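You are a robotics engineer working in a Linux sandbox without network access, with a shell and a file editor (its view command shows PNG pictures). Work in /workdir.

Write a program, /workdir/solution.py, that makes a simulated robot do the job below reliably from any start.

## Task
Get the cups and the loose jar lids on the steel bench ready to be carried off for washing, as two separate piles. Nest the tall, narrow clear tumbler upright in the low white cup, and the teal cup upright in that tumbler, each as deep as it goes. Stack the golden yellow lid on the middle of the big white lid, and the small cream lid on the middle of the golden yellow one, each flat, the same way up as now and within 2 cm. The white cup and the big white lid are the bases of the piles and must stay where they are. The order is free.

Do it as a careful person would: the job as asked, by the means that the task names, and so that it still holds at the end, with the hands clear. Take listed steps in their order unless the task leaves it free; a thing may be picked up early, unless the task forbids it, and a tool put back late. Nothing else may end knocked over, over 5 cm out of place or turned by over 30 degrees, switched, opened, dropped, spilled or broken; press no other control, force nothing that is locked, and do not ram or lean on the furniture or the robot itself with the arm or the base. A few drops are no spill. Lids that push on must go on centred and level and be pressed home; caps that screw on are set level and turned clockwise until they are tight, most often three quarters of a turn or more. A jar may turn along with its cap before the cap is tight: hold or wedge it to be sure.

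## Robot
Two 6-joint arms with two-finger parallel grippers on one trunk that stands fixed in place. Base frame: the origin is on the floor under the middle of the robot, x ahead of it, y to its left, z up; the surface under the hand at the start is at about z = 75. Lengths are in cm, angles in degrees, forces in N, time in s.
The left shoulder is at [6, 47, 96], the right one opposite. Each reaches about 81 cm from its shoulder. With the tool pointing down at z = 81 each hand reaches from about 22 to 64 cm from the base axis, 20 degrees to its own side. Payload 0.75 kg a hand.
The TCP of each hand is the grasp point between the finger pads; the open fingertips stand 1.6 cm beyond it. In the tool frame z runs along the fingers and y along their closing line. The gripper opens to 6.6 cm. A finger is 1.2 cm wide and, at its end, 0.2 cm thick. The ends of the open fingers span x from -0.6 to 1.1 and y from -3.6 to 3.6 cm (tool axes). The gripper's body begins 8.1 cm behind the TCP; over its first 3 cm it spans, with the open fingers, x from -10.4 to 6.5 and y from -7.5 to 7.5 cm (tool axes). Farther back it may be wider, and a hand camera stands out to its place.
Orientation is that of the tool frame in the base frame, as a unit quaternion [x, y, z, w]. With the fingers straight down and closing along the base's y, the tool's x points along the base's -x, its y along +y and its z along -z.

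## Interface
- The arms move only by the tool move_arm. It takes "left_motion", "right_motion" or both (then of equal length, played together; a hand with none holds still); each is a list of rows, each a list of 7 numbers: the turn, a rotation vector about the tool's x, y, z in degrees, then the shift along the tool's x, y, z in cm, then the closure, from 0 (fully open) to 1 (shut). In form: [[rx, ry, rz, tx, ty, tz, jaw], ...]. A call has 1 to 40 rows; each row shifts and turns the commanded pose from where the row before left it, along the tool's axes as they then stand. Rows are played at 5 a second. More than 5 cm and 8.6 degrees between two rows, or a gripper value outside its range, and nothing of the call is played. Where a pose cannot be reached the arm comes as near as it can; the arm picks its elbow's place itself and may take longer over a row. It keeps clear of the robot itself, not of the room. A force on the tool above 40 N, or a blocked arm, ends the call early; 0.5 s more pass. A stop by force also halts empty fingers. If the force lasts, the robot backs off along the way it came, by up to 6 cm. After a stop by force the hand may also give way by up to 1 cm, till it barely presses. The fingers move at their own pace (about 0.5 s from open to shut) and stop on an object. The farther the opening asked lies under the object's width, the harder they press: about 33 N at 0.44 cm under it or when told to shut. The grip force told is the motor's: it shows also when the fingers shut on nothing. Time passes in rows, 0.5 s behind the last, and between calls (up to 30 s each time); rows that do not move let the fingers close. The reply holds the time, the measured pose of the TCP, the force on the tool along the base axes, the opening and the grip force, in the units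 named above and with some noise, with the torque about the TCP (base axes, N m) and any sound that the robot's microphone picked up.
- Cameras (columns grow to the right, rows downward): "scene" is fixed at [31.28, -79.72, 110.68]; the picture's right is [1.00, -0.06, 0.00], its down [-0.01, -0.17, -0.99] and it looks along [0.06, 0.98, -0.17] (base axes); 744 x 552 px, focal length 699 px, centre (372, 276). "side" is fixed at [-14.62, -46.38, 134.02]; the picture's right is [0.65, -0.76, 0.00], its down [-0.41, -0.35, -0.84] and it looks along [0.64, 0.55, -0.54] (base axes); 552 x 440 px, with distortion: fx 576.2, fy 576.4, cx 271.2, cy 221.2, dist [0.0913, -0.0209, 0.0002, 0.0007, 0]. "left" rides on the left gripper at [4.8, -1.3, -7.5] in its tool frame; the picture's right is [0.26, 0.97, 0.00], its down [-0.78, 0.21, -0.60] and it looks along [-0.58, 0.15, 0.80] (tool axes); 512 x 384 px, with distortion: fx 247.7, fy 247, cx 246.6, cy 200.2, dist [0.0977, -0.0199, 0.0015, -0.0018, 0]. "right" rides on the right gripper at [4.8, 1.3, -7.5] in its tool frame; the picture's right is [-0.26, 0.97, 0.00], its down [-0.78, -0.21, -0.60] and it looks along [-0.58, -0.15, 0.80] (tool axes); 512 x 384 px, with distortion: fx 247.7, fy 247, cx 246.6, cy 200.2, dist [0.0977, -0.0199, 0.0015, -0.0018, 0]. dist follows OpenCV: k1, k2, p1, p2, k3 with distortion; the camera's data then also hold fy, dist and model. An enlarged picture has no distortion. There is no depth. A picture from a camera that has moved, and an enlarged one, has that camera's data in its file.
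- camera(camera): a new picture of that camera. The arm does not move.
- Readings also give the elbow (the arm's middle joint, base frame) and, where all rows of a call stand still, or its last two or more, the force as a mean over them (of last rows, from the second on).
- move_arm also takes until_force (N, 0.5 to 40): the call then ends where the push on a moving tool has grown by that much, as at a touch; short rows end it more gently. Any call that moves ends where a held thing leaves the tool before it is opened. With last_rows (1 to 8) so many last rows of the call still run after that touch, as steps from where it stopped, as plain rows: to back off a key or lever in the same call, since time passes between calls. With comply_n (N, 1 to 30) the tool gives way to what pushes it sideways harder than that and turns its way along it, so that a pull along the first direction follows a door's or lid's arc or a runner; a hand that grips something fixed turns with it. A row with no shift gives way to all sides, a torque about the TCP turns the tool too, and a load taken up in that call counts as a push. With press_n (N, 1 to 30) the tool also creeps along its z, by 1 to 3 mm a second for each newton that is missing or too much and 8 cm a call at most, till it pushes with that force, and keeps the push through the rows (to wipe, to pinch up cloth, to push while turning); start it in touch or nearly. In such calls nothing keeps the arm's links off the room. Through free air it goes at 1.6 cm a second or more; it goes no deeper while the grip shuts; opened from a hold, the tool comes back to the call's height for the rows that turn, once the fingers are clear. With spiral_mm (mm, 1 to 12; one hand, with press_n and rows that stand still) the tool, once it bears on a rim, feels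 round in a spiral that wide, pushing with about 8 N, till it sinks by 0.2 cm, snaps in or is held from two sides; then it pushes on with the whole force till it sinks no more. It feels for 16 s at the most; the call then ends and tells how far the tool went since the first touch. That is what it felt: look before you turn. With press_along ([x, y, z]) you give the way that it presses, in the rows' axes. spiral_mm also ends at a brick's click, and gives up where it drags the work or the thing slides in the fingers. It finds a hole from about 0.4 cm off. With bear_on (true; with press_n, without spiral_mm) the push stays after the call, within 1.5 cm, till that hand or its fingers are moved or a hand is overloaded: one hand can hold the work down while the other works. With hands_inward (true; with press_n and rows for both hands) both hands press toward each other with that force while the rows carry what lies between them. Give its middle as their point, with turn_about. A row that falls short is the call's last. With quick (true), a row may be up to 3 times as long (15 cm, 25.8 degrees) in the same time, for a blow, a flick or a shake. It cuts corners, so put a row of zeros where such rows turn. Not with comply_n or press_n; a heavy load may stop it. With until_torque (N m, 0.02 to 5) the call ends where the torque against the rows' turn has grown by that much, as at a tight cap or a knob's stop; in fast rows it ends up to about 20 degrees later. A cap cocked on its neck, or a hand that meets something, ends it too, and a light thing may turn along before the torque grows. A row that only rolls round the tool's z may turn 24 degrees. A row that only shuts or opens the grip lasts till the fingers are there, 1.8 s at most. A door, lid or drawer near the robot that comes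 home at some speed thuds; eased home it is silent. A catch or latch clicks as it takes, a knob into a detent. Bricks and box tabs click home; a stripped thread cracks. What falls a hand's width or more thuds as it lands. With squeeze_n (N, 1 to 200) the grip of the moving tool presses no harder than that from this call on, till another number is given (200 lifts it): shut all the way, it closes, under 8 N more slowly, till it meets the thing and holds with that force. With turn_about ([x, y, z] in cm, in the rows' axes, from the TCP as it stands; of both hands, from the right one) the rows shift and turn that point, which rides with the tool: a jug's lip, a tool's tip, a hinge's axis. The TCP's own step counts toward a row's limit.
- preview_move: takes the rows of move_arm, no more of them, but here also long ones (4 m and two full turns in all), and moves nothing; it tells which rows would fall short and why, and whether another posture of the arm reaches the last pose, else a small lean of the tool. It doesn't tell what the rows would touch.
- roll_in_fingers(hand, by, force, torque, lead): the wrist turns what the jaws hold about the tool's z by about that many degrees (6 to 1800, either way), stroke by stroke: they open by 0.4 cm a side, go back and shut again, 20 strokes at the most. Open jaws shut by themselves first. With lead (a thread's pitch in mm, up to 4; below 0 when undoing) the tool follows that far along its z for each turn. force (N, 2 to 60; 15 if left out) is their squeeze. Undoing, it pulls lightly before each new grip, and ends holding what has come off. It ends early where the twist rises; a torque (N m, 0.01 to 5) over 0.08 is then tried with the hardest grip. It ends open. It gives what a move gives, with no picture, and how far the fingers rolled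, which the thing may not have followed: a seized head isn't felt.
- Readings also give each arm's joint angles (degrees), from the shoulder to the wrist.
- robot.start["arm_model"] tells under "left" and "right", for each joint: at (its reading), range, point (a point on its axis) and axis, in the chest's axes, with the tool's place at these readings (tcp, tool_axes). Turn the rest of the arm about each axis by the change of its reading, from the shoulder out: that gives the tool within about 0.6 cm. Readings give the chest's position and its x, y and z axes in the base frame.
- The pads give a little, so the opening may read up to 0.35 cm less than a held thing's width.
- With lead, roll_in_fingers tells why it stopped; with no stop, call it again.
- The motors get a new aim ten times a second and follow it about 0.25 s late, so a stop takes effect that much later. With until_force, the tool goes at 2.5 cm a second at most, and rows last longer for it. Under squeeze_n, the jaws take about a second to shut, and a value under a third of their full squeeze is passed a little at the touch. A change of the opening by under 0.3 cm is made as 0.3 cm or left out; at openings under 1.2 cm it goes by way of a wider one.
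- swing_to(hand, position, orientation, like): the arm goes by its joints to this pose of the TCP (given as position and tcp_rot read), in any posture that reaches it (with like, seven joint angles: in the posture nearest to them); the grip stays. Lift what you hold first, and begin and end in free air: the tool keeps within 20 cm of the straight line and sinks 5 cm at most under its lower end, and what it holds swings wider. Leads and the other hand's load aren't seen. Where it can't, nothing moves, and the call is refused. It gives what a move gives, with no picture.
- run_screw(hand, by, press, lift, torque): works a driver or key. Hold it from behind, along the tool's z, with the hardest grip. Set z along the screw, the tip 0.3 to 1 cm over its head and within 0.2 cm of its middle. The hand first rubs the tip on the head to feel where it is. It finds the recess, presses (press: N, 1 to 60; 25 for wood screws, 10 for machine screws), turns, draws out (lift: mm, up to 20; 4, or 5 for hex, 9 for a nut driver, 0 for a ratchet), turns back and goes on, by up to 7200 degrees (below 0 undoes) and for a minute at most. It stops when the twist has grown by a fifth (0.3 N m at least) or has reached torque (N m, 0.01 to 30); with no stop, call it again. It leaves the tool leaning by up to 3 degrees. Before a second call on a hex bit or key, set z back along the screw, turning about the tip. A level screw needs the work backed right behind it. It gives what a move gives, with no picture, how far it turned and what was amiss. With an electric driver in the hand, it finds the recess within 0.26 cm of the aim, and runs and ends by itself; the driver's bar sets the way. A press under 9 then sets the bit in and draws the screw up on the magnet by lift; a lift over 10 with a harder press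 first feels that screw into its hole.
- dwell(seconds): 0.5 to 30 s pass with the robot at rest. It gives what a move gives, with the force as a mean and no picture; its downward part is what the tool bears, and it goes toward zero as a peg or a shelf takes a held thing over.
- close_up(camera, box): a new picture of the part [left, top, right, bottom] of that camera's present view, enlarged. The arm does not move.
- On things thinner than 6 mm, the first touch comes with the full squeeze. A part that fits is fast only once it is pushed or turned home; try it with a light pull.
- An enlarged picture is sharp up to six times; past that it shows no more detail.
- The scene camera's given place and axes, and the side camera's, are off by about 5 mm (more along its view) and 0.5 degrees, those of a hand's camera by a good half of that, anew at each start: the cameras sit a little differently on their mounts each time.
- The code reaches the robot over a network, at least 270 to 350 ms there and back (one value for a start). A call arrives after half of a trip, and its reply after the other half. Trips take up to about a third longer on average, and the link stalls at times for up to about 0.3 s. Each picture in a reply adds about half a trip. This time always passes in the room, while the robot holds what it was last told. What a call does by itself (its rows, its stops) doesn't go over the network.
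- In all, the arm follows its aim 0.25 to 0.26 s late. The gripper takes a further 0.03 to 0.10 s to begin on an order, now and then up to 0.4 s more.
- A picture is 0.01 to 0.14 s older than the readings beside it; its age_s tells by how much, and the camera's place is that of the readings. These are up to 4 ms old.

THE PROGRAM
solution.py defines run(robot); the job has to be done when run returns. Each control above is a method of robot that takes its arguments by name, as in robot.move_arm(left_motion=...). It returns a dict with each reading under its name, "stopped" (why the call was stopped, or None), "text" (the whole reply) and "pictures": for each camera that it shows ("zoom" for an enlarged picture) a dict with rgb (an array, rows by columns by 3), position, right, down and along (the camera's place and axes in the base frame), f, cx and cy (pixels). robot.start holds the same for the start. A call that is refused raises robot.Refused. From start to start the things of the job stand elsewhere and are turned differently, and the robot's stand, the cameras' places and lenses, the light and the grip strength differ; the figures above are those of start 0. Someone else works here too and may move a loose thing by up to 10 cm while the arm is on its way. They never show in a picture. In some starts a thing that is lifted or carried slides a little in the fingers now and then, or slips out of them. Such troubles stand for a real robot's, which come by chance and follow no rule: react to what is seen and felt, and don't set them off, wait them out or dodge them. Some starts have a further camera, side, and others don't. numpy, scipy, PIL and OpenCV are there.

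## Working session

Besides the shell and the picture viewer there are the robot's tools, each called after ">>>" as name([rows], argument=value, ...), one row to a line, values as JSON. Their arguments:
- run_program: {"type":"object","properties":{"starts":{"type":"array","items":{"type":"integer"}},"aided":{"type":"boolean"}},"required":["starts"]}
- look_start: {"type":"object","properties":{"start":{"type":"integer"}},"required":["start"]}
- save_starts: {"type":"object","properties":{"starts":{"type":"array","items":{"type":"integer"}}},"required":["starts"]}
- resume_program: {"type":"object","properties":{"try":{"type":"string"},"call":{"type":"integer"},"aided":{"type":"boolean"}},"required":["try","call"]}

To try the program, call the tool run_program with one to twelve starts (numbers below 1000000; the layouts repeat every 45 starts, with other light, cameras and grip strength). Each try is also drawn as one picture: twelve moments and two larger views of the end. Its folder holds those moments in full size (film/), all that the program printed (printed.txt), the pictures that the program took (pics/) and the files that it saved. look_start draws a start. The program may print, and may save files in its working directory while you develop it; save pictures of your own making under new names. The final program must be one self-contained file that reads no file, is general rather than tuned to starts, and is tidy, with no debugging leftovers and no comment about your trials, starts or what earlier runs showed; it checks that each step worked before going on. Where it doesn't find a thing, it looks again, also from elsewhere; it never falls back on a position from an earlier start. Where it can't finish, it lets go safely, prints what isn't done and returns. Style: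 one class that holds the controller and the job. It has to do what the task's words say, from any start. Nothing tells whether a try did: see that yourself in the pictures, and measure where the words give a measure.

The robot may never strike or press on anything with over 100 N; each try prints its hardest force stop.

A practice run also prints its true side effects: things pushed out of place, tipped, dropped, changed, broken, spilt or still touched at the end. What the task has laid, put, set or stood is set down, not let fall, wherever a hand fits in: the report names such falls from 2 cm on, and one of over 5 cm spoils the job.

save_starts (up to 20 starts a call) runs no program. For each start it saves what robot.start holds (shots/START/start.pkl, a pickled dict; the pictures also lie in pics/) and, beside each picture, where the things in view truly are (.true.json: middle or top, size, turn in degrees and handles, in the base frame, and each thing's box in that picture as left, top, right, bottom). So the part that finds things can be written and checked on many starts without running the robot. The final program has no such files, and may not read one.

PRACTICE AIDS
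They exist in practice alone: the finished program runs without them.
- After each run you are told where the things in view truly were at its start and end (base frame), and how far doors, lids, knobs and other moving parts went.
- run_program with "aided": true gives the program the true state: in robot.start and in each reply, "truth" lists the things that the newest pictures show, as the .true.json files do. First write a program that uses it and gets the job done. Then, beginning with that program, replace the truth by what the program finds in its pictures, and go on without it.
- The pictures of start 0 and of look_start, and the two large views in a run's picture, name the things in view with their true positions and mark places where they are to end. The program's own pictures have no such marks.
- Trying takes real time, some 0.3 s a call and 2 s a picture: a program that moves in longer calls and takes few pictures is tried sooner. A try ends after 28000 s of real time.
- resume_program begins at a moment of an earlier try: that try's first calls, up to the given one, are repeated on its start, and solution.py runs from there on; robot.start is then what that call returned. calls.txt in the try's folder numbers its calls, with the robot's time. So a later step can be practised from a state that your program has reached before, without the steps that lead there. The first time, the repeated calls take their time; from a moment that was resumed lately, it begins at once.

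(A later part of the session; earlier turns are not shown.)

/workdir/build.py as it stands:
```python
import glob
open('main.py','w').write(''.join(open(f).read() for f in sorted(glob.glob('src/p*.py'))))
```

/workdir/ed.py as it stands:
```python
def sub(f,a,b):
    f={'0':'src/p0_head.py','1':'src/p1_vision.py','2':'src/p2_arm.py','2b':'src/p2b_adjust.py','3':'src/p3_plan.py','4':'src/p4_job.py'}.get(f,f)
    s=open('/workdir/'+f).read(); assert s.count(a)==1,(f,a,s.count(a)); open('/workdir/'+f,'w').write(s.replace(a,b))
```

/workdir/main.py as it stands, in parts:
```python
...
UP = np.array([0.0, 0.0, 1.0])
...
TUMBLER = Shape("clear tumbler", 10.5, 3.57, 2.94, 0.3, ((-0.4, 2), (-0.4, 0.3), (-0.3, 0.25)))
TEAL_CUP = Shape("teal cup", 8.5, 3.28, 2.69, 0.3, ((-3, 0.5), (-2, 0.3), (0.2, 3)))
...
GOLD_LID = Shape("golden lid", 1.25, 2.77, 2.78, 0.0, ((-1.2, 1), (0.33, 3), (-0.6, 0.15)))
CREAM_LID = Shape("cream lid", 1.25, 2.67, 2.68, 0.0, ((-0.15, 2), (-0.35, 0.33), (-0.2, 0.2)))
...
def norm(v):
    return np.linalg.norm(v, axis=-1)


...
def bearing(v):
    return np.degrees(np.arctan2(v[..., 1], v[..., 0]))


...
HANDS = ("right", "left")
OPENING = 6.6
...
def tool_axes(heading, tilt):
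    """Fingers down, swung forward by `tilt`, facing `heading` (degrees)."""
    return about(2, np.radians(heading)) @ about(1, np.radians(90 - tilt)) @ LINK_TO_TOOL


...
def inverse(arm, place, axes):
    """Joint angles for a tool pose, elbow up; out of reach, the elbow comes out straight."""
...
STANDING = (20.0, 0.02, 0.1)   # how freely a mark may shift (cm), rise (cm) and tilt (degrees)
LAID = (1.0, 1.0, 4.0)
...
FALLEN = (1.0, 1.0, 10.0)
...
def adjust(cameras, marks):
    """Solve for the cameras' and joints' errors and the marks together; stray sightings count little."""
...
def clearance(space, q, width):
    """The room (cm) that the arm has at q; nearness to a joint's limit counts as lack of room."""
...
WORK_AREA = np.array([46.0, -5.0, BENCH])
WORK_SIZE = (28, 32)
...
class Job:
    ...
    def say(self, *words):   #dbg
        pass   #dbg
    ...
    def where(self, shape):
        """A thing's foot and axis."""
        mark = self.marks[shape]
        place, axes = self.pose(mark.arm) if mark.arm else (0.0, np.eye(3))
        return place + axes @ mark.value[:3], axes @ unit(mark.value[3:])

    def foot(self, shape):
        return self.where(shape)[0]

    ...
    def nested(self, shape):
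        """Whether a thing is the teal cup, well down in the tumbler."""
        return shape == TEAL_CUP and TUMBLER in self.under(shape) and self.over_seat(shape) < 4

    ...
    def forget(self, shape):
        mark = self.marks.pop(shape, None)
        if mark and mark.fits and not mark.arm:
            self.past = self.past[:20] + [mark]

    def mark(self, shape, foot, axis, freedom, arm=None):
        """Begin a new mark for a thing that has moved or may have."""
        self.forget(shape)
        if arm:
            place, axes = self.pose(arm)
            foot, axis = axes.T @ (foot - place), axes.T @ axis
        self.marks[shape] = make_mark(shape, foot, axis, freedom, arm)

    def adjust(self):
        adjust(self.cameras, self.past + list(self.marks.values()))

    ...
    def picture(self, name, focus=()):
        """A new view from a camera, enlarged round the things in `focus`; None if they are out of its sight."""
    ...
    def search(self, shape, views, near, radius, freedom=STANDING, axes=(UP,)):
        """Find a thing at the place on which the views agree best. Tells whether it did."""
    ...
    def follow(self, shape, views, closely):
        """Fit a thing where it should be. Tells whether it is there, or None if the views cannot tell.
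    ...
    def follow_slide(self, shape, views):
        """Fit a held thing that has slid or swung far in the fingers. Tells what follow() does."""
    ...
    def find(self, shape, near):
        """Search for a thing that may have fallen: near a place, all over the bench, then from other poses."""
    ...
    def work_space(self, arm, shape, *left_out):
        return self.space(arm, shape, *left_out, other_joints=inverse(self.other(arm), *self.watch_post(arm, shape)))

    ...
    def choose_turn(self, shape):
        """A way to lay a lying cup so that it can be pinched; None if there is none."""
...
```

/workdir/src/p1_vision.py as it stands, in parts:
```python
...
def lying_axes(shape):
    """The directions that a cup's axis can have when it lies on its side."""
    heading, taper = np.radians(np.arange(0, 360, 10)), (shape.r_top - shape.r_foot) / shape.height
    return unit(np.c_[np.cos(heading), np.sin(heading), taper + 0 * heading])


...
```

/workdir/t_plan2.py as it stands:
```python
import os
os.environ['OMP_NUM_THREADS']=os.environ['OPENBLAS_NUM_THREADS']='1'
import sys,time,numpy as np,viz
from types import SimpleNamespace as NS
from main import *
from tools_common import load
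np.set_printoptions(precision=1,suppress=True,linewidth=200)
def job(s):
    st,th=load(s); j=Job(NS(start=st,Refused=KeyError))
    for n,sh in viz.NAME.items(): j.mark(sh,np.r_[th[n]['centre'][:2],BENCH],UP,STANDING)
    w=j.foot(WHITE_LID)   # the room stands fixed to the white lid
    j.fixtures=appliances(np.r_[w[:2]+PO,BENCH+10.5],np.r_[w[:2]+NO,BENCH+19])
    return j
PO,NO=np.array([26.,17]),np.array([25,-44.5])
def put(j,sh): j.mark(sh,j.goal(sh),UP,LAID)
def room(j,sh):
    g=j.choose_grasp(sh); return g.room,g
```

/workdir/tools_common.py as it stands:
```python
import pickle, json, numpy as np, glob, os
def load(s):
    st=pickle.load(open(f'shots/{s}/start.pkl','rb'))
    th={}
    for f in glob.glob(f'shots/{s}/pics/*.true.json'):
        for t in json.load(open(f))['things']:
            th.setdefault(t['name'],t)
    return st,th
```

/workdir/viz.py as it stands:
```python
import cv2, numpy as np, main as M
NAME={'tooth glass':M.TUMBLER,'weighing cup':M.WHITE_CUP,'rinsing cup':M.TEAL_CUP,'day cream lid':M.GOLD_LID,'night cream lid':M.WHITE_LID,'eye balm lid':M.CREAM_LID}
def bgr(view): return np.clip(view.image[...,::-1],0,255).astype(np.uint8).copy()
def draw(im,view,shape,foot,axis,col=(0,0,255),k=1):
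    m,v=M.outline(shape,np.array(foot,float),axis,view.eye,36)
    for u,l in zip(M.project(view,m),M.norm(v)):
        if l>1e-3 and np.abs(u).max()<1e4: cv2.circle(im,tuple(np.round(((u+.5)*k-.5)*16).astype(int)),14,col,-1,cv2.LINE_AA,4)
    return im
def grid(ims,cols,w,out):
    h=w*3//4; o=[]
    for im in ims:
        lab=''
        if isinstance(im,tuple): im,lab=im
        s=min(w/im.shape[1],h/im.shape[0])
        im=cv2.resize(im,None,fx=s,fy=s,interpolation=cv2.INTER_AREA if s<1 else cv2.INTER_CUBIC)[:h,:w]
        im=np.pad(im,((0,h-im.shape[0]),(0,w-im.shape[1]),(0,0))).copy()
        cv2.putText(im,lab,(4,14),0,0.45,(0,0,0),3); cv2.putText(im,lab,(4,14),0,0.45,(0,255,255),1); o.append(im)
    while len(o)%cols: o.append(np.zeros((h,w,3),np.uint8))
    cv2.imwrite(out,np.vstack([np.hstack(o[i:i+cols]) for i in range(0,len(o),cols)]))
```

```bash
cd /workdir && cat runs/019_start143/pics/178_zoom.json; python3 - <<'E'
import json,glob,cv2,numpy as np
import viz
fs=[f for f in sorted(glob.glob('runs/019_start143/pics/*.png')) if 120<=int(f.split('/')[-1][:3])<=212]
print([f.split('/')[-1][:3] for f in fs])
sel=[f for f in fs if int(f.split('/')[-1][:3]) in (127,128,129,130,131,132,133,134,135,164,165,166,167,171,172,173,174,178,179,180,181,209,210,211,212)]
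viz.grid([(cv2.imread(f),f.split('/')[-1]) for f in sel],5,380,'view/a.jpg')
E
```

```text
{"position": [23.66, -72.56, 117.37], "right": [0.9844, -0.1762, 0.0], "down": [-0.0469, -0.262, -0.9639], "along": [0.1698, 0.9489, -0.2662], "f": 2231.1, "cx": 324.3, "cy": -271.5, "age_s": 0.039}['122', '123', '124', '125', '128', '129', '130', '131', '138', '139', '140', '141', '145', '146', '147', '148', '150', '151', '152', '153', '158', '159', '160', '161', '164', '165', '166', '167', '171', '172', '173', '174', '178', '179', '180', '181', '185', '186', '187', '188', '192', '193', '194', '195', '197', '198', '199', '200', '207', '208', '209', '210', '212']
```

View /workdir/view/a.jpg

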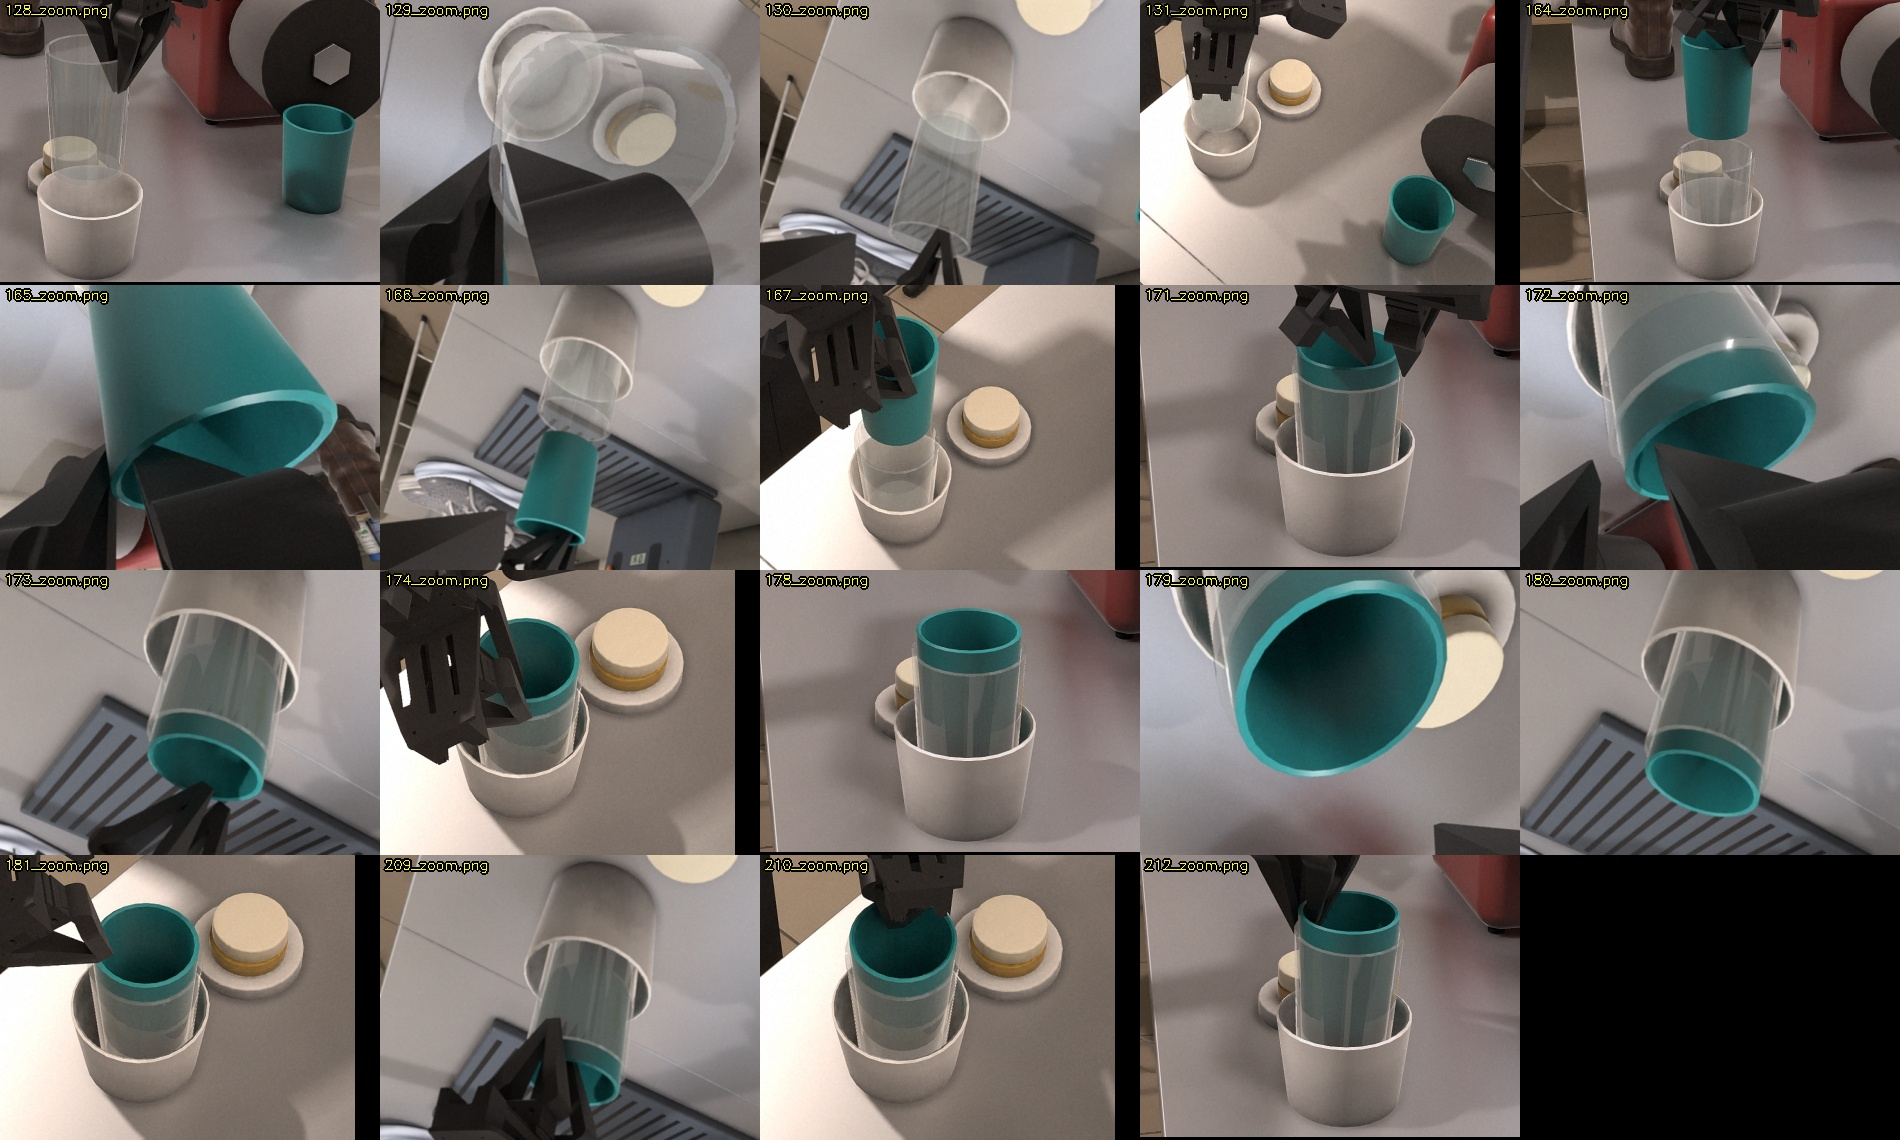

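```bash
cd /workdir && python3 - <<'E'
from ed import sub
sub('4','''        views = [self.picture(name, focus if name in HANDS else tuple(self.marks)) for name in self.cameras]
        views = [view for view in views if view]
        self.views = views   #dbg
        outermost = [s for s in self.marks if s in (self.pile(s)[0], self.pile(s)[-1])]
        there = {shape: self.follow(shape, views, shape in focus) for shape in outermost}
        if held and not there[held]:
            there[held] = self.follow_slide(held, views)
        self.adjust()
        return there
''','''        watched = [s for shape in focus for s in self.pile(shape)]
        views = [self.picture(name, watched if name in HANDS else list(self.marks)) for name in self.cameras]
        views = [view for view in views if view]
        self.views = views   #dbg
        piles, before = {s: self.pile(s) for s in self.marks}, {s: self.foot(s) for s in self.marks}
        there = {s: self.follow(s, views, s in watched) for s, pile in piles.items() if s not in pile[1:-1]}
        if held and not there[held]:
            there[held] = self.follow_slide(held, views)
        self.adjust()

        # A thing within a pile goes with the cup that is nested in it, or else with its base.
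        for shape, pile in piles.items():
            if shape in pile[1:-1]:
                guide, origin = (pile[-1], shape) if self.nested(pile[-1]) else (pile[0], pile[0])
                shift = (self.foot(guide) - before[origin]) * [1, 1, 0]
                if norm(shift) > 0.3:
                    self.say("  rides", shape.name, shift)
                    self.mark(shape, before[shape] + shift, UP, LAID)
        return there
''')
E
python3 build.py; cat t_mc2.py t_mc2s.py; cat t_mc3.py; grep -h STOPPED runs/*/log.txt | cut -c1-170; grep -l STOPPED runs/*/log.txt
```

```text
from t_plan2 import *
rng=np.random.default_rng(int(sys.argv[1])); out=[]; t0=time.time()
def lying_case(rng):
  while True:
    s=rng.integers(30); j=job(s); put(j,GOLD_LID); put(j,CREAM_LID)
    sh=(TUMBLER,TEAL_CUP)[rng.integers(2)]
    if sh==TEAL_CUP: put(j,TUMBLER)
    u=rng.uniform(0.1,0.9); m=u*j.foot(sh)+(1-u)*j.foot(WHITE_CUP)+np.r_[rng.normal(0,6,2),0]
    k=rng.integers(36); ax=lying_axes(sh)[k]; f=m+sh.r_foot*UP-sh.height/2*ax*[1,1,0]
    if distance_to(j.solids(sh),rim_points(sh,f,ax)).min()<0.0: continue
    j.mark(sh,f,ax,FALLEN); return s,j,sh,k,m
if __name__=='__main__':
  while time.time()-t0<float(sys.argv[2]):
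    s,j,sh,k,m=lying_case(rng); r,g=room(j,sh); r2=r; t1=time.process_time()
    if r<0.7 and (t:=j.choose_turn(sh)): j.mark(sh,*t.laid,FALLEN); r2=room(j,sh)[0]
    print(k*10,r,m[0],m[1],int(sh==TUMBLER),r2,time.process_time()-t1,flush=True)
import numpy as np
np.set_printoptions(precision=1,suppress=True)
D=np.r_[np.loadtxt('/workdir/view/mc1.txt'),np.loadtxt('/workdir/view/mc2.txt')]
print(len(D),(D[:,1]>=0).mean(),(D[:,5]>=0).mean(),np.percentile(D[:,6],[50,90,100])); print(D[D[:,5]<0])
from t_plan2 import *
s=int(sys.argv[1]); j=job(s); put(j,GOLD_LID); put(j,CREAM_LID); sh=(TUMBLER,TEAL_CUP)[int(sys.argv[2])]
if sh==TEAL_CUP: put(j,TUMBLER)
print({k.name:j.foot(k)[:2] for k in j.marks},j.fixtures[0].middle,j.fixtures[5].middle)
for m in ((38,-28),(44,-5),(46,-20),(50,-10),(42,5)):
    o=[]
    for k in range(0,36,3):
        ax=lying_axes(sh)[k]; f=np.r_[m,BENCH]+sh.r_foot*UP-2*ax*[1,1,0]; j.mark(sh,f,ax,FALLEN); t=time.process_time()
        g=[grasp_poses(j.work_space(a,sh),sh,f,ax,j.rise(sh))[0] for a in j.arms.values()]
        o.append(f'{k*10}:{g[0].room:.1f}/{g[1].room:.1f}')
    print(m,*o,'%.1f'%(time.process_time()-t))
135   251 STOPPED t: 250.7 | left_position: [28.55, 27.35, 107.11] | left_tcp_rot: [0.511, 0.753, -0.235, 0.341] | left_contact_force: [0.1, 0.3, 0.1] | left_wrist_torque
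 91   181 STOPPED [('clear tumbler', array([ 54.34, -16.21,  82.58]))] None stopped in row 7 (right hand): the held thing left the tool; the commanded pose is now the mea
108   207 STOPPED [('clear tumbler', array([ 47.71, -19.86,  83.67]))] None stopped in row 6 (right hand): the held thing left the tool; the commanded pose is now the mea
runs/010_start14/log.txt
runs/017_start97/log.txt
runs/020_start152/log.txt
```

```bash
cd /workdir && cat > t_case.py <<'E'
from t_plan2 import *
j=job(17); put(j,GOLD_LID); put(j,CREAM_LID); sh=TUMBLER
ax=lying_axes(sh)[31]; f=np.array([63.7,-22.9,75])+sh.r_foot*UP-sh.height/2*ax*[1,1,0]; j.mark(sh,f,ax,FALLEN)
print({k.name:j.foot(k) for k in j.marks},j.fixtures[5].middle)
for teal in (None,[45,-8,75.]):
    if teal: j.mark(TEAL_CUP,np.array(teal),UP,STANDING)
    t=time.process_time(); print('pinch',room(j,sh)[0]); g=j.choose_turn(sh); print(g and (g.room,g.laid,g.arm.hand),time.process_time()-t)
    for a in j.arms.values():
        sp=j.work_space(a,sh); waist=f+2*ax
        for h in (0,180):
            print(a.hand,h,[round(float(clearance(sp,inverse(a,waist,tool_axes(bearing(ax)+h,t)),OPENING)),1) for t in range(-60,61,15)])
E
python3 t_case.py
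```

```text
{'white cup': array([ 33.4, -24. ,  75. ]), 'teal cup': array([ 64.2, -14.4,  75. ]), 'white lid': array([37., -3., 75.]), 'golden lid': array([37. , -3. , 76.3]), 'cream lid': array([37. , -3. , 77.5]), 'clear tumbler': array([ 60.3, -18.9,  77.9])} [ 62.  -47.5  94.5]
pinch -5.467046175323904
None 1.7004257680000001
right 0 [-5.3, -5.3, -5.3, -5.3, -5.3, -4.3, -3.6, -3.6, -3.5]
right 180 [-3.5, -3.6, -3.6, -4.3, -5.3, -5.3, -5.3, -5.3, -5.3]
left 0 [-6.6, -5.3, -5.3, -5.3, -5.3, -5.3, -5.3, -5.3, -5.3]
left 180 [-5.3, -5.3, -5.3, -5.3, -5.3, -5.3, -5.3, -5.3, -6.6]
pinch -5.467046175323904
None 1.5269196100000002
right 0 [-5.3, -5.3, -5.3, -5.3, -5.3, -4.3, -0.4, -1.2, -3.5]
right 180 [-3.5, -1.2, -0.4, -4.3, -5.3, -5.3, -5.3, -5.3, -5.3]
left 0 [-6.6, -5.3, -5.3, -5.3, -5.3, -5.3, -5.3, -5.3, -5.3]
left 180 [-5.3, -5.3, -5.3, -5.3, -5.3, -5.3, -5.3, -5.3, -6.6]
```

```bash
cd /workdir && python3 - <<'E'
import json,glob,cv2,numpy as np
import viz
fs=[f for f in sorted(glob.glob('runs/019_start152/pics/*.png'))]
print([f.split('/')[-1][:-4] for f in fs[-52:]])
sel=fs[-44:-20]
viz.grid([(cv2.imread(f),f.split('/')[-1]) for f in sel],4,440,'view/a.jpg')
E
```

```text
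['107_zoom', '108_zoom', '109_zoom', '110_zoom', '113_zoom', '114_zoom', '115_zoom', '116_zoom', '121_zoom', '122_zoom', '123_zoom', '124_zoom', '131_scene', '132_right', '133_left', '134_side', '135_zoom', '137_right', '138_left', '139_zoom', '144_zoom', '145_zoom', '146_zoom', '147_zoom', '151_zoom', '152_right', '153_left', '154_zoom', '155_scene', '156_right', '157_left', '158_side', '163_zoom', '164_right', '165_left', '166_zoom', '167_zoom', '168_right', '169_left', '170_zoom', '171_zoom', '172_right', '173_left', '174_zoom', '175_zoom', '177_right', '178_left', '179_zoom', '184_zoom', '185_zoom', '186_zoom', '187_zoom']
```

View /workdir/view/a.jpg

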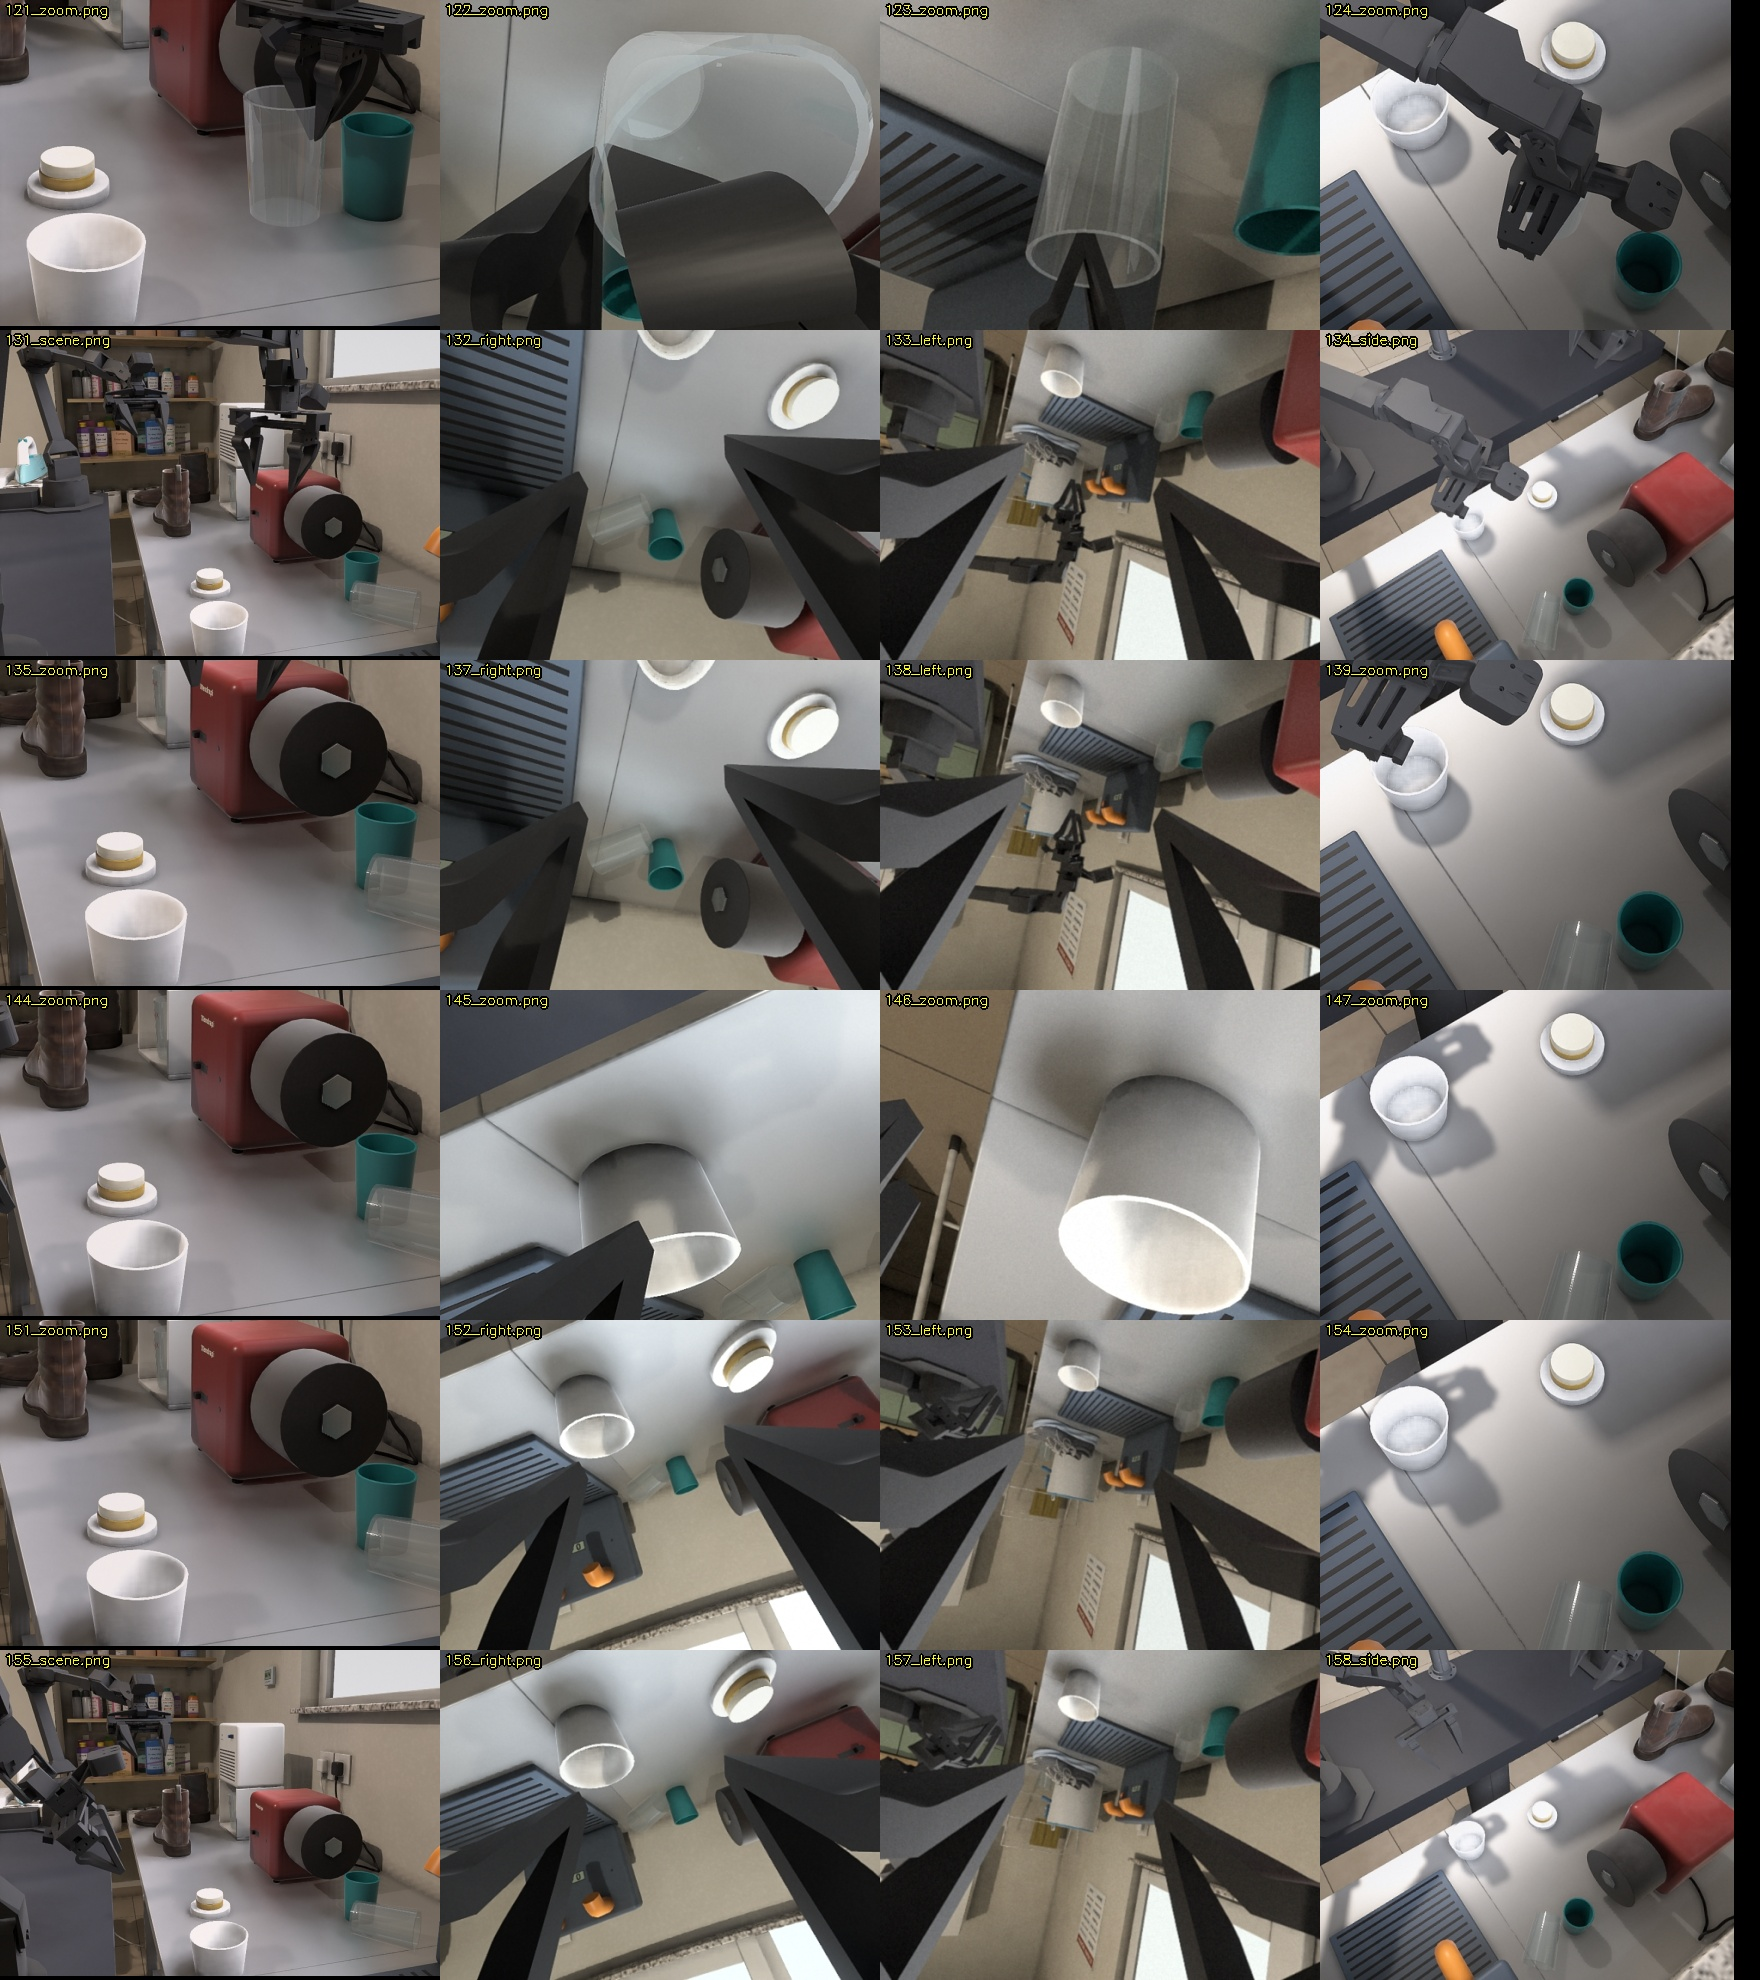

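>>> save_starts(starts=[152])

```text
shots/152: start.pkl, pics/000_scene.true.json, pics/000_right.true.json, pics/000_left.true.json, pics/000_side.true.json
```

```bash
cd /workdir && tail -5 runs/020_start152/log.txt | cut -c1-200; grep "== survey" runs/020_start152/log.txt | cut -c1-600; cat tools_common.py; grep -h -B7 FIND runs/01[0-8]*/log.txt runs/020*/log.txt | grep -E "hypothesis|FIND" | awk '/hypothesis/{m=m" "$(NF-1)"/"$NF} /FIND/{print $4,$5,m; m=""}' | tr '\n' ';'
```

```text
210   359 cpu 124.08
210   359 scene [0. 0. 0. 0. 0. 0.] [ 0.73  0.86 -0.08] [-0.72 -0.28  0.36]
210   359 right [ 1.75  0.04  0.3  -5.41 -0.59 -0.25] [-0.21  0.06  0.2 ] [-0.25  0.08  0.02]
210   359 left [-0.41 -0.11 -0.1   0.17 -1.42  1.66] [ 0.28 -0.17  0.05] [-0.04 -0.19 -0.03]
210   359 side [0. 0. 0. 0. 0. 0.] [ 0.79 -0.53  0.28] [-0.03 -0.11  0.12]
 20    34  == survey teal cu err[ 0.26 -0.3  -0.05] tilt 0.0/0 z75.0 yaw 61.0 | golden  err[ 0.25 -0.28  0.02] tilt 0.0/0 z75.0 yaw 90.0 | white c err[ 0.15 -0.28  0.  ] tilt 0.0/0 z75.0 yaw -69.0 | white l err[ 0.23 -0.25  0.02] tilt 0.0/0 z75.0 yaw 90.0 | cream l err[ 0.27 -0.23  0.02] tilt 0.0/0 z75.0 yaw 90.0 | clear t err[ 0.16 -0.32 -0.04] tilt 0.0/0 z75.0 yaw 34.0
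import pickle, json, numpy as np, glob, os
def load(s):
    st=pickle.load(open(f'shots/{s}/start.pkl','rb'))
    th={}
    for f in glob.glob(f'shots/{s}/pics/*.true.json'):
        for t in json.load(open(f))['things']:
            th.setdefault(t['name'],t)
    return st,th
teal cup  0.88/3;teal cup  1.10/4;teal cup  0.88/4;teal cup  0.92/3;clear tumbler  0.76/4;clear tumbler  0.65/3;clear tumbler  0.54/3;clear tumbler  0.76/4 0.74/4 -0.16/1 -0.12/1;clear tumbler  0.87/4 0.87/4 -0.35/1 0.03/1;teal cup  1.00/3;teal cup  1.51/4 1.51/4 0.32/2 0.23/2;clear tumbler  0.92/4 0.22/2 -0.14/1 -0.29/1 0.01/2;teal cup  1.06/4;clear tumbler  -0.20/1 0.74/5 0.13/1 -0.23/1 -0.40/1 -0.56/1 0.02/1;golden lid  1.02/3;golden lid  -0.60/1;cream lid  0.68/3 1.47/4 0.33/2 0.36/3;golden lid  0.10/1 0.39/2;clear tumbler  0.87/3 0.87/3 -0.06/1;teal cup  0.89/3 0.37/2;clear tumbler  0.81/4 -0.00/1 -0.33/1 -0.10/1;teal cup  1.32/4 0.26/2;teal cup  0.96/3;clear tumbler  0.58/3 0.56/3 0.12/2 0.08/2 -0.06/1;teal cup  0.75/3 0.75/3;cream lid  1.03/3 -0.23/1;teal cup  1.32/4;cream lid  1.56/4 1.34/4 1.56/4 0.90/3 0.57/2 0.39/2 0.42/2;teal cup  1.14/4 0.45/4;clear tumbler  1.05/4 -0.28/1;clear tumbler  1.01/4 -0.32/1;
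```

```bash
cd /workdir && cat > t_find.py <<'E'
from t_plan2 import *
import json,cv2,main
from PIL import Image
j=job(152); put(j,GOLD_LID); put(j,CREAM_LID)
E={'scene':([0]*6,[0.73,0.86,-0.08],[-0.72,-0.28,0.36]),'right':([1.75,0.04,0.3,-5.41,-0.59,-0.25],[-0.21,0.06,0.2],[-0.25,0.08,0.02]),
'left':([-0.41,-0.11,-0.1,0.17,-1.42,1.66],[0.28,-0.17,0.05],[-0.04,-0.19,-0.03]),'side':([0]*6,[0.79,-0.53,0.28],[-0.03,-0.11,0.12])}
for n,(a,b,c) in E.items():
    j.cameras[n].value=np.r_[np.radians(a),b,np.radians(c)]; j.cameras[n].guess=j.cameras[n].value.copy(); j.cameras[n].doubt*=0.1
for s,m in j.marks.items(): m.value[:3]+=[0.2,-0.28,0]; m.guess=m.value.copy()
def pic(k,n):
    f=f'runs/019_start152/pics/{k}_{n}'; d=json.load(open(f+'.json')) if os.path.exists(f+'.json') else dict(j.robot.start['pictures'][n])
    d['rgb']=np.array(Image.open(f+'.png').convert('RGB')); return d
P=dict(scene=pic(131,'scene'),right=pic(132,'right'),left=pic(133,'left'),side=pic(134,'side'))
j.robot.camera=lambda camera:{'pictures':P}
j.slack=lambda c:0.5
j.say=lambda *w:print(*w)
j.picture('right'); j.picture('left')
t=time.process_time()
j.find(TUMBLER,np.array([40,-22,75.])); print(j.where(TUMBLER),time.process_time()-t)
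if len(sys.argv)>1:
    views=[j.picture(n) for n in j.cameras]; j.forget(TUMBLER)
    t=time.process_time();j.search(TUMBLER,views,WORK_AREA,WORK_SIZE,FALLEN);print(time.process_time()-t); j.forget(TUMBLER)
    t=time.process_time();j.search(TUMBLER,views,WORK_AREA,WORK_SIZE,FALLEN,lying_axes(TUMBLER));print(time.process_time()-t)
E
python3 t_find.py 1
```

```text
  hypothesis clear tumbler [ 31.9 -15.9  75.6] [-0.  0.  1.] -0.09860510958057847 1
  hypothesis clear tumbler [ 33.8 -24.1  76. ] [ 0.  -0.1  1. ] -0.15190211409826337 1
  hypothesis clear tumbler [ 31.9 -15.9  75.6] [-0.  0.  1.] -0.09860510958057847 1
  hypothesis clear tumbler [ 33.8 -24.1  76. ] [ 0.  -0.1  1. ] -0.15190211409826337 1
  hypothesis clear tumbler [55.2 15.6 75.7] [0.1 0.  1. ] 0.07224896479672968 1
  hypothesis clear tumbler [ 31.2 -33.5  75.9] [-0. -0.  1.] -0.16616342248103613 1
  hypothesis clear tumbler [ 22.7 -38.9  79.1] [0.1 1.  0. ] 0.10601505369957444 1
  hypothesis clear tumbler [ 62.  -36.3  77.8] [-1.  -0.1  0.1] 0.20455873198626212 1
  hypothesis clear tumbler [ 48.  -36.3  78.8] [ 1.  -0.1 -0.2] 0.33807985087345416 3
  hypothesis clear tumbler [ 47.5 -43.2  79.3] [ 0.   1.  -0.2] 0.34169007217209835 2
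  hypothesis clear tumbler [ 45.7 -43.7  77. ] [-0.   1.   0.1] 0.199129242256024 1
  hypothesis clear tumbler [28.4 16.2 77.6] [-1.  -0.   0.1] 0.1428979179873813 1
  hypothesis clear tumbler [ 50.9 -36.2  82.5] [-0.9  0.1 -0.4] 0.21380049097838316 3
  hypothesis clear tumbler [ 51.4 -36.3  78.5] [ 1.  -0.1 -0.1] 0.1761467684223968 2
  hypothesis clear tumbler [ 44.5 -35.8  77.4] [ 1.  -0.   0.2] 0.2987601996967001 3
  hypothesis clear tumbler [ 60.6 -19.3  77.9] [ 0.6 -0.8  0.1] 1.0342310098624068 4
  hypothesis clear tumbler [ 35.3 -28.   78. ] [-1.  0. -0.] 0.0710388208214993 2
  hypothesis clear tumbler [ 33.8 -24.1  76. ] [ 0.  -0.1  1. ] -0.15190211409826337 1
  hypothesis clear tumbler [ 45.4 -43.2  79.3] [-0.   1.  -0.2] 0.2046694810619403 2
  hypothesis clear tumbler [ 75.1 -12.   77.9] [-0.9  0.5  0.1] -0.1259403236369147 1
(array([ 60.5, -19.1,  78. ]), array([ 0.6, -0.8,  0. ])) 77.964824948
  hypothesis clear tumbler [ 31.9 -15.9  75.6] [-0.  0.  1.] -0.08946753099459612 1
  hypothesis clear tumbler [ 63.6 -16.3  73.5] [0. 0. 1.] -0.09671889188478311 1
  hypothesis clear tumbler [ 33.8 -24.1  76. ] [ 0.  -0.1  1. ] -0.09175405083093766 1
  hypothesis clear tumbler [55.2 15.6 75.7] [0.1 0.  1. ] 0.07317769509020237 1
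6.7847809830000045
  hypothesis clear tumbler [ 22.7 -38.9  79.1] [0.1 1.  0. ] 0.08834965653367138 1
  hypothesis clear tumbler [ 62.  -36.3  77.8] [-1.  -0.1  0.1] 0.19824929806546981 1
  hypothesis clear tumbler [ 47.6 -43.2  78.9] [ 0.   1.  -0.2] 0.3389091002145591 2
  hypothesis clear tumbler [28.4 15.6 77.8] [-1.  -0.   0.1] 0.13724047315572993 1
  hypothesis clear tumbler [ 46.  -44.   77.8] [-0.  1.  0.] 0.29353155093773736 2
  hypothesis clear tumbler [ 47.7 -36.2  77.7] [ 1.  -0.1  0.1] 0.17976593134113728 2
  hypothesis clear tumbler [ 51.4 -36.3  78.5] [ 1.  -0.1 -0.1] 0.17048899814227217 2
  hypothesis clear tumbler [ 43.7 -35.6  78.4] [ 1.  -0.   0.2] 0.1299484052890551 2
  hypothesis clear tumbler [ 60.7 -19.1  78. ] [ 0.6 -0.8  0. ] 1.0126650218336437 4
  hypothesis clear tumbler [ 33.8 -24.1  76. ] [ 0.  -0.1  1. ] -0.09175405083093766 1
  hypothesis clear tumbler [ 41.9 -35.9  76.9] [ 1.  -0.   0.1] 0.28712120298061455 3
  hypothesis clear tumbler [ 51.1 -35.2  80.8] [-1.  -0.1 -0.2] 0.016689214567628632 2
  hypothesis clear tumbler [ 45.1 -42.9  79.9] [ 0.   1.  -0.2] 0.2780766082766719 2
48.66956819499998
```

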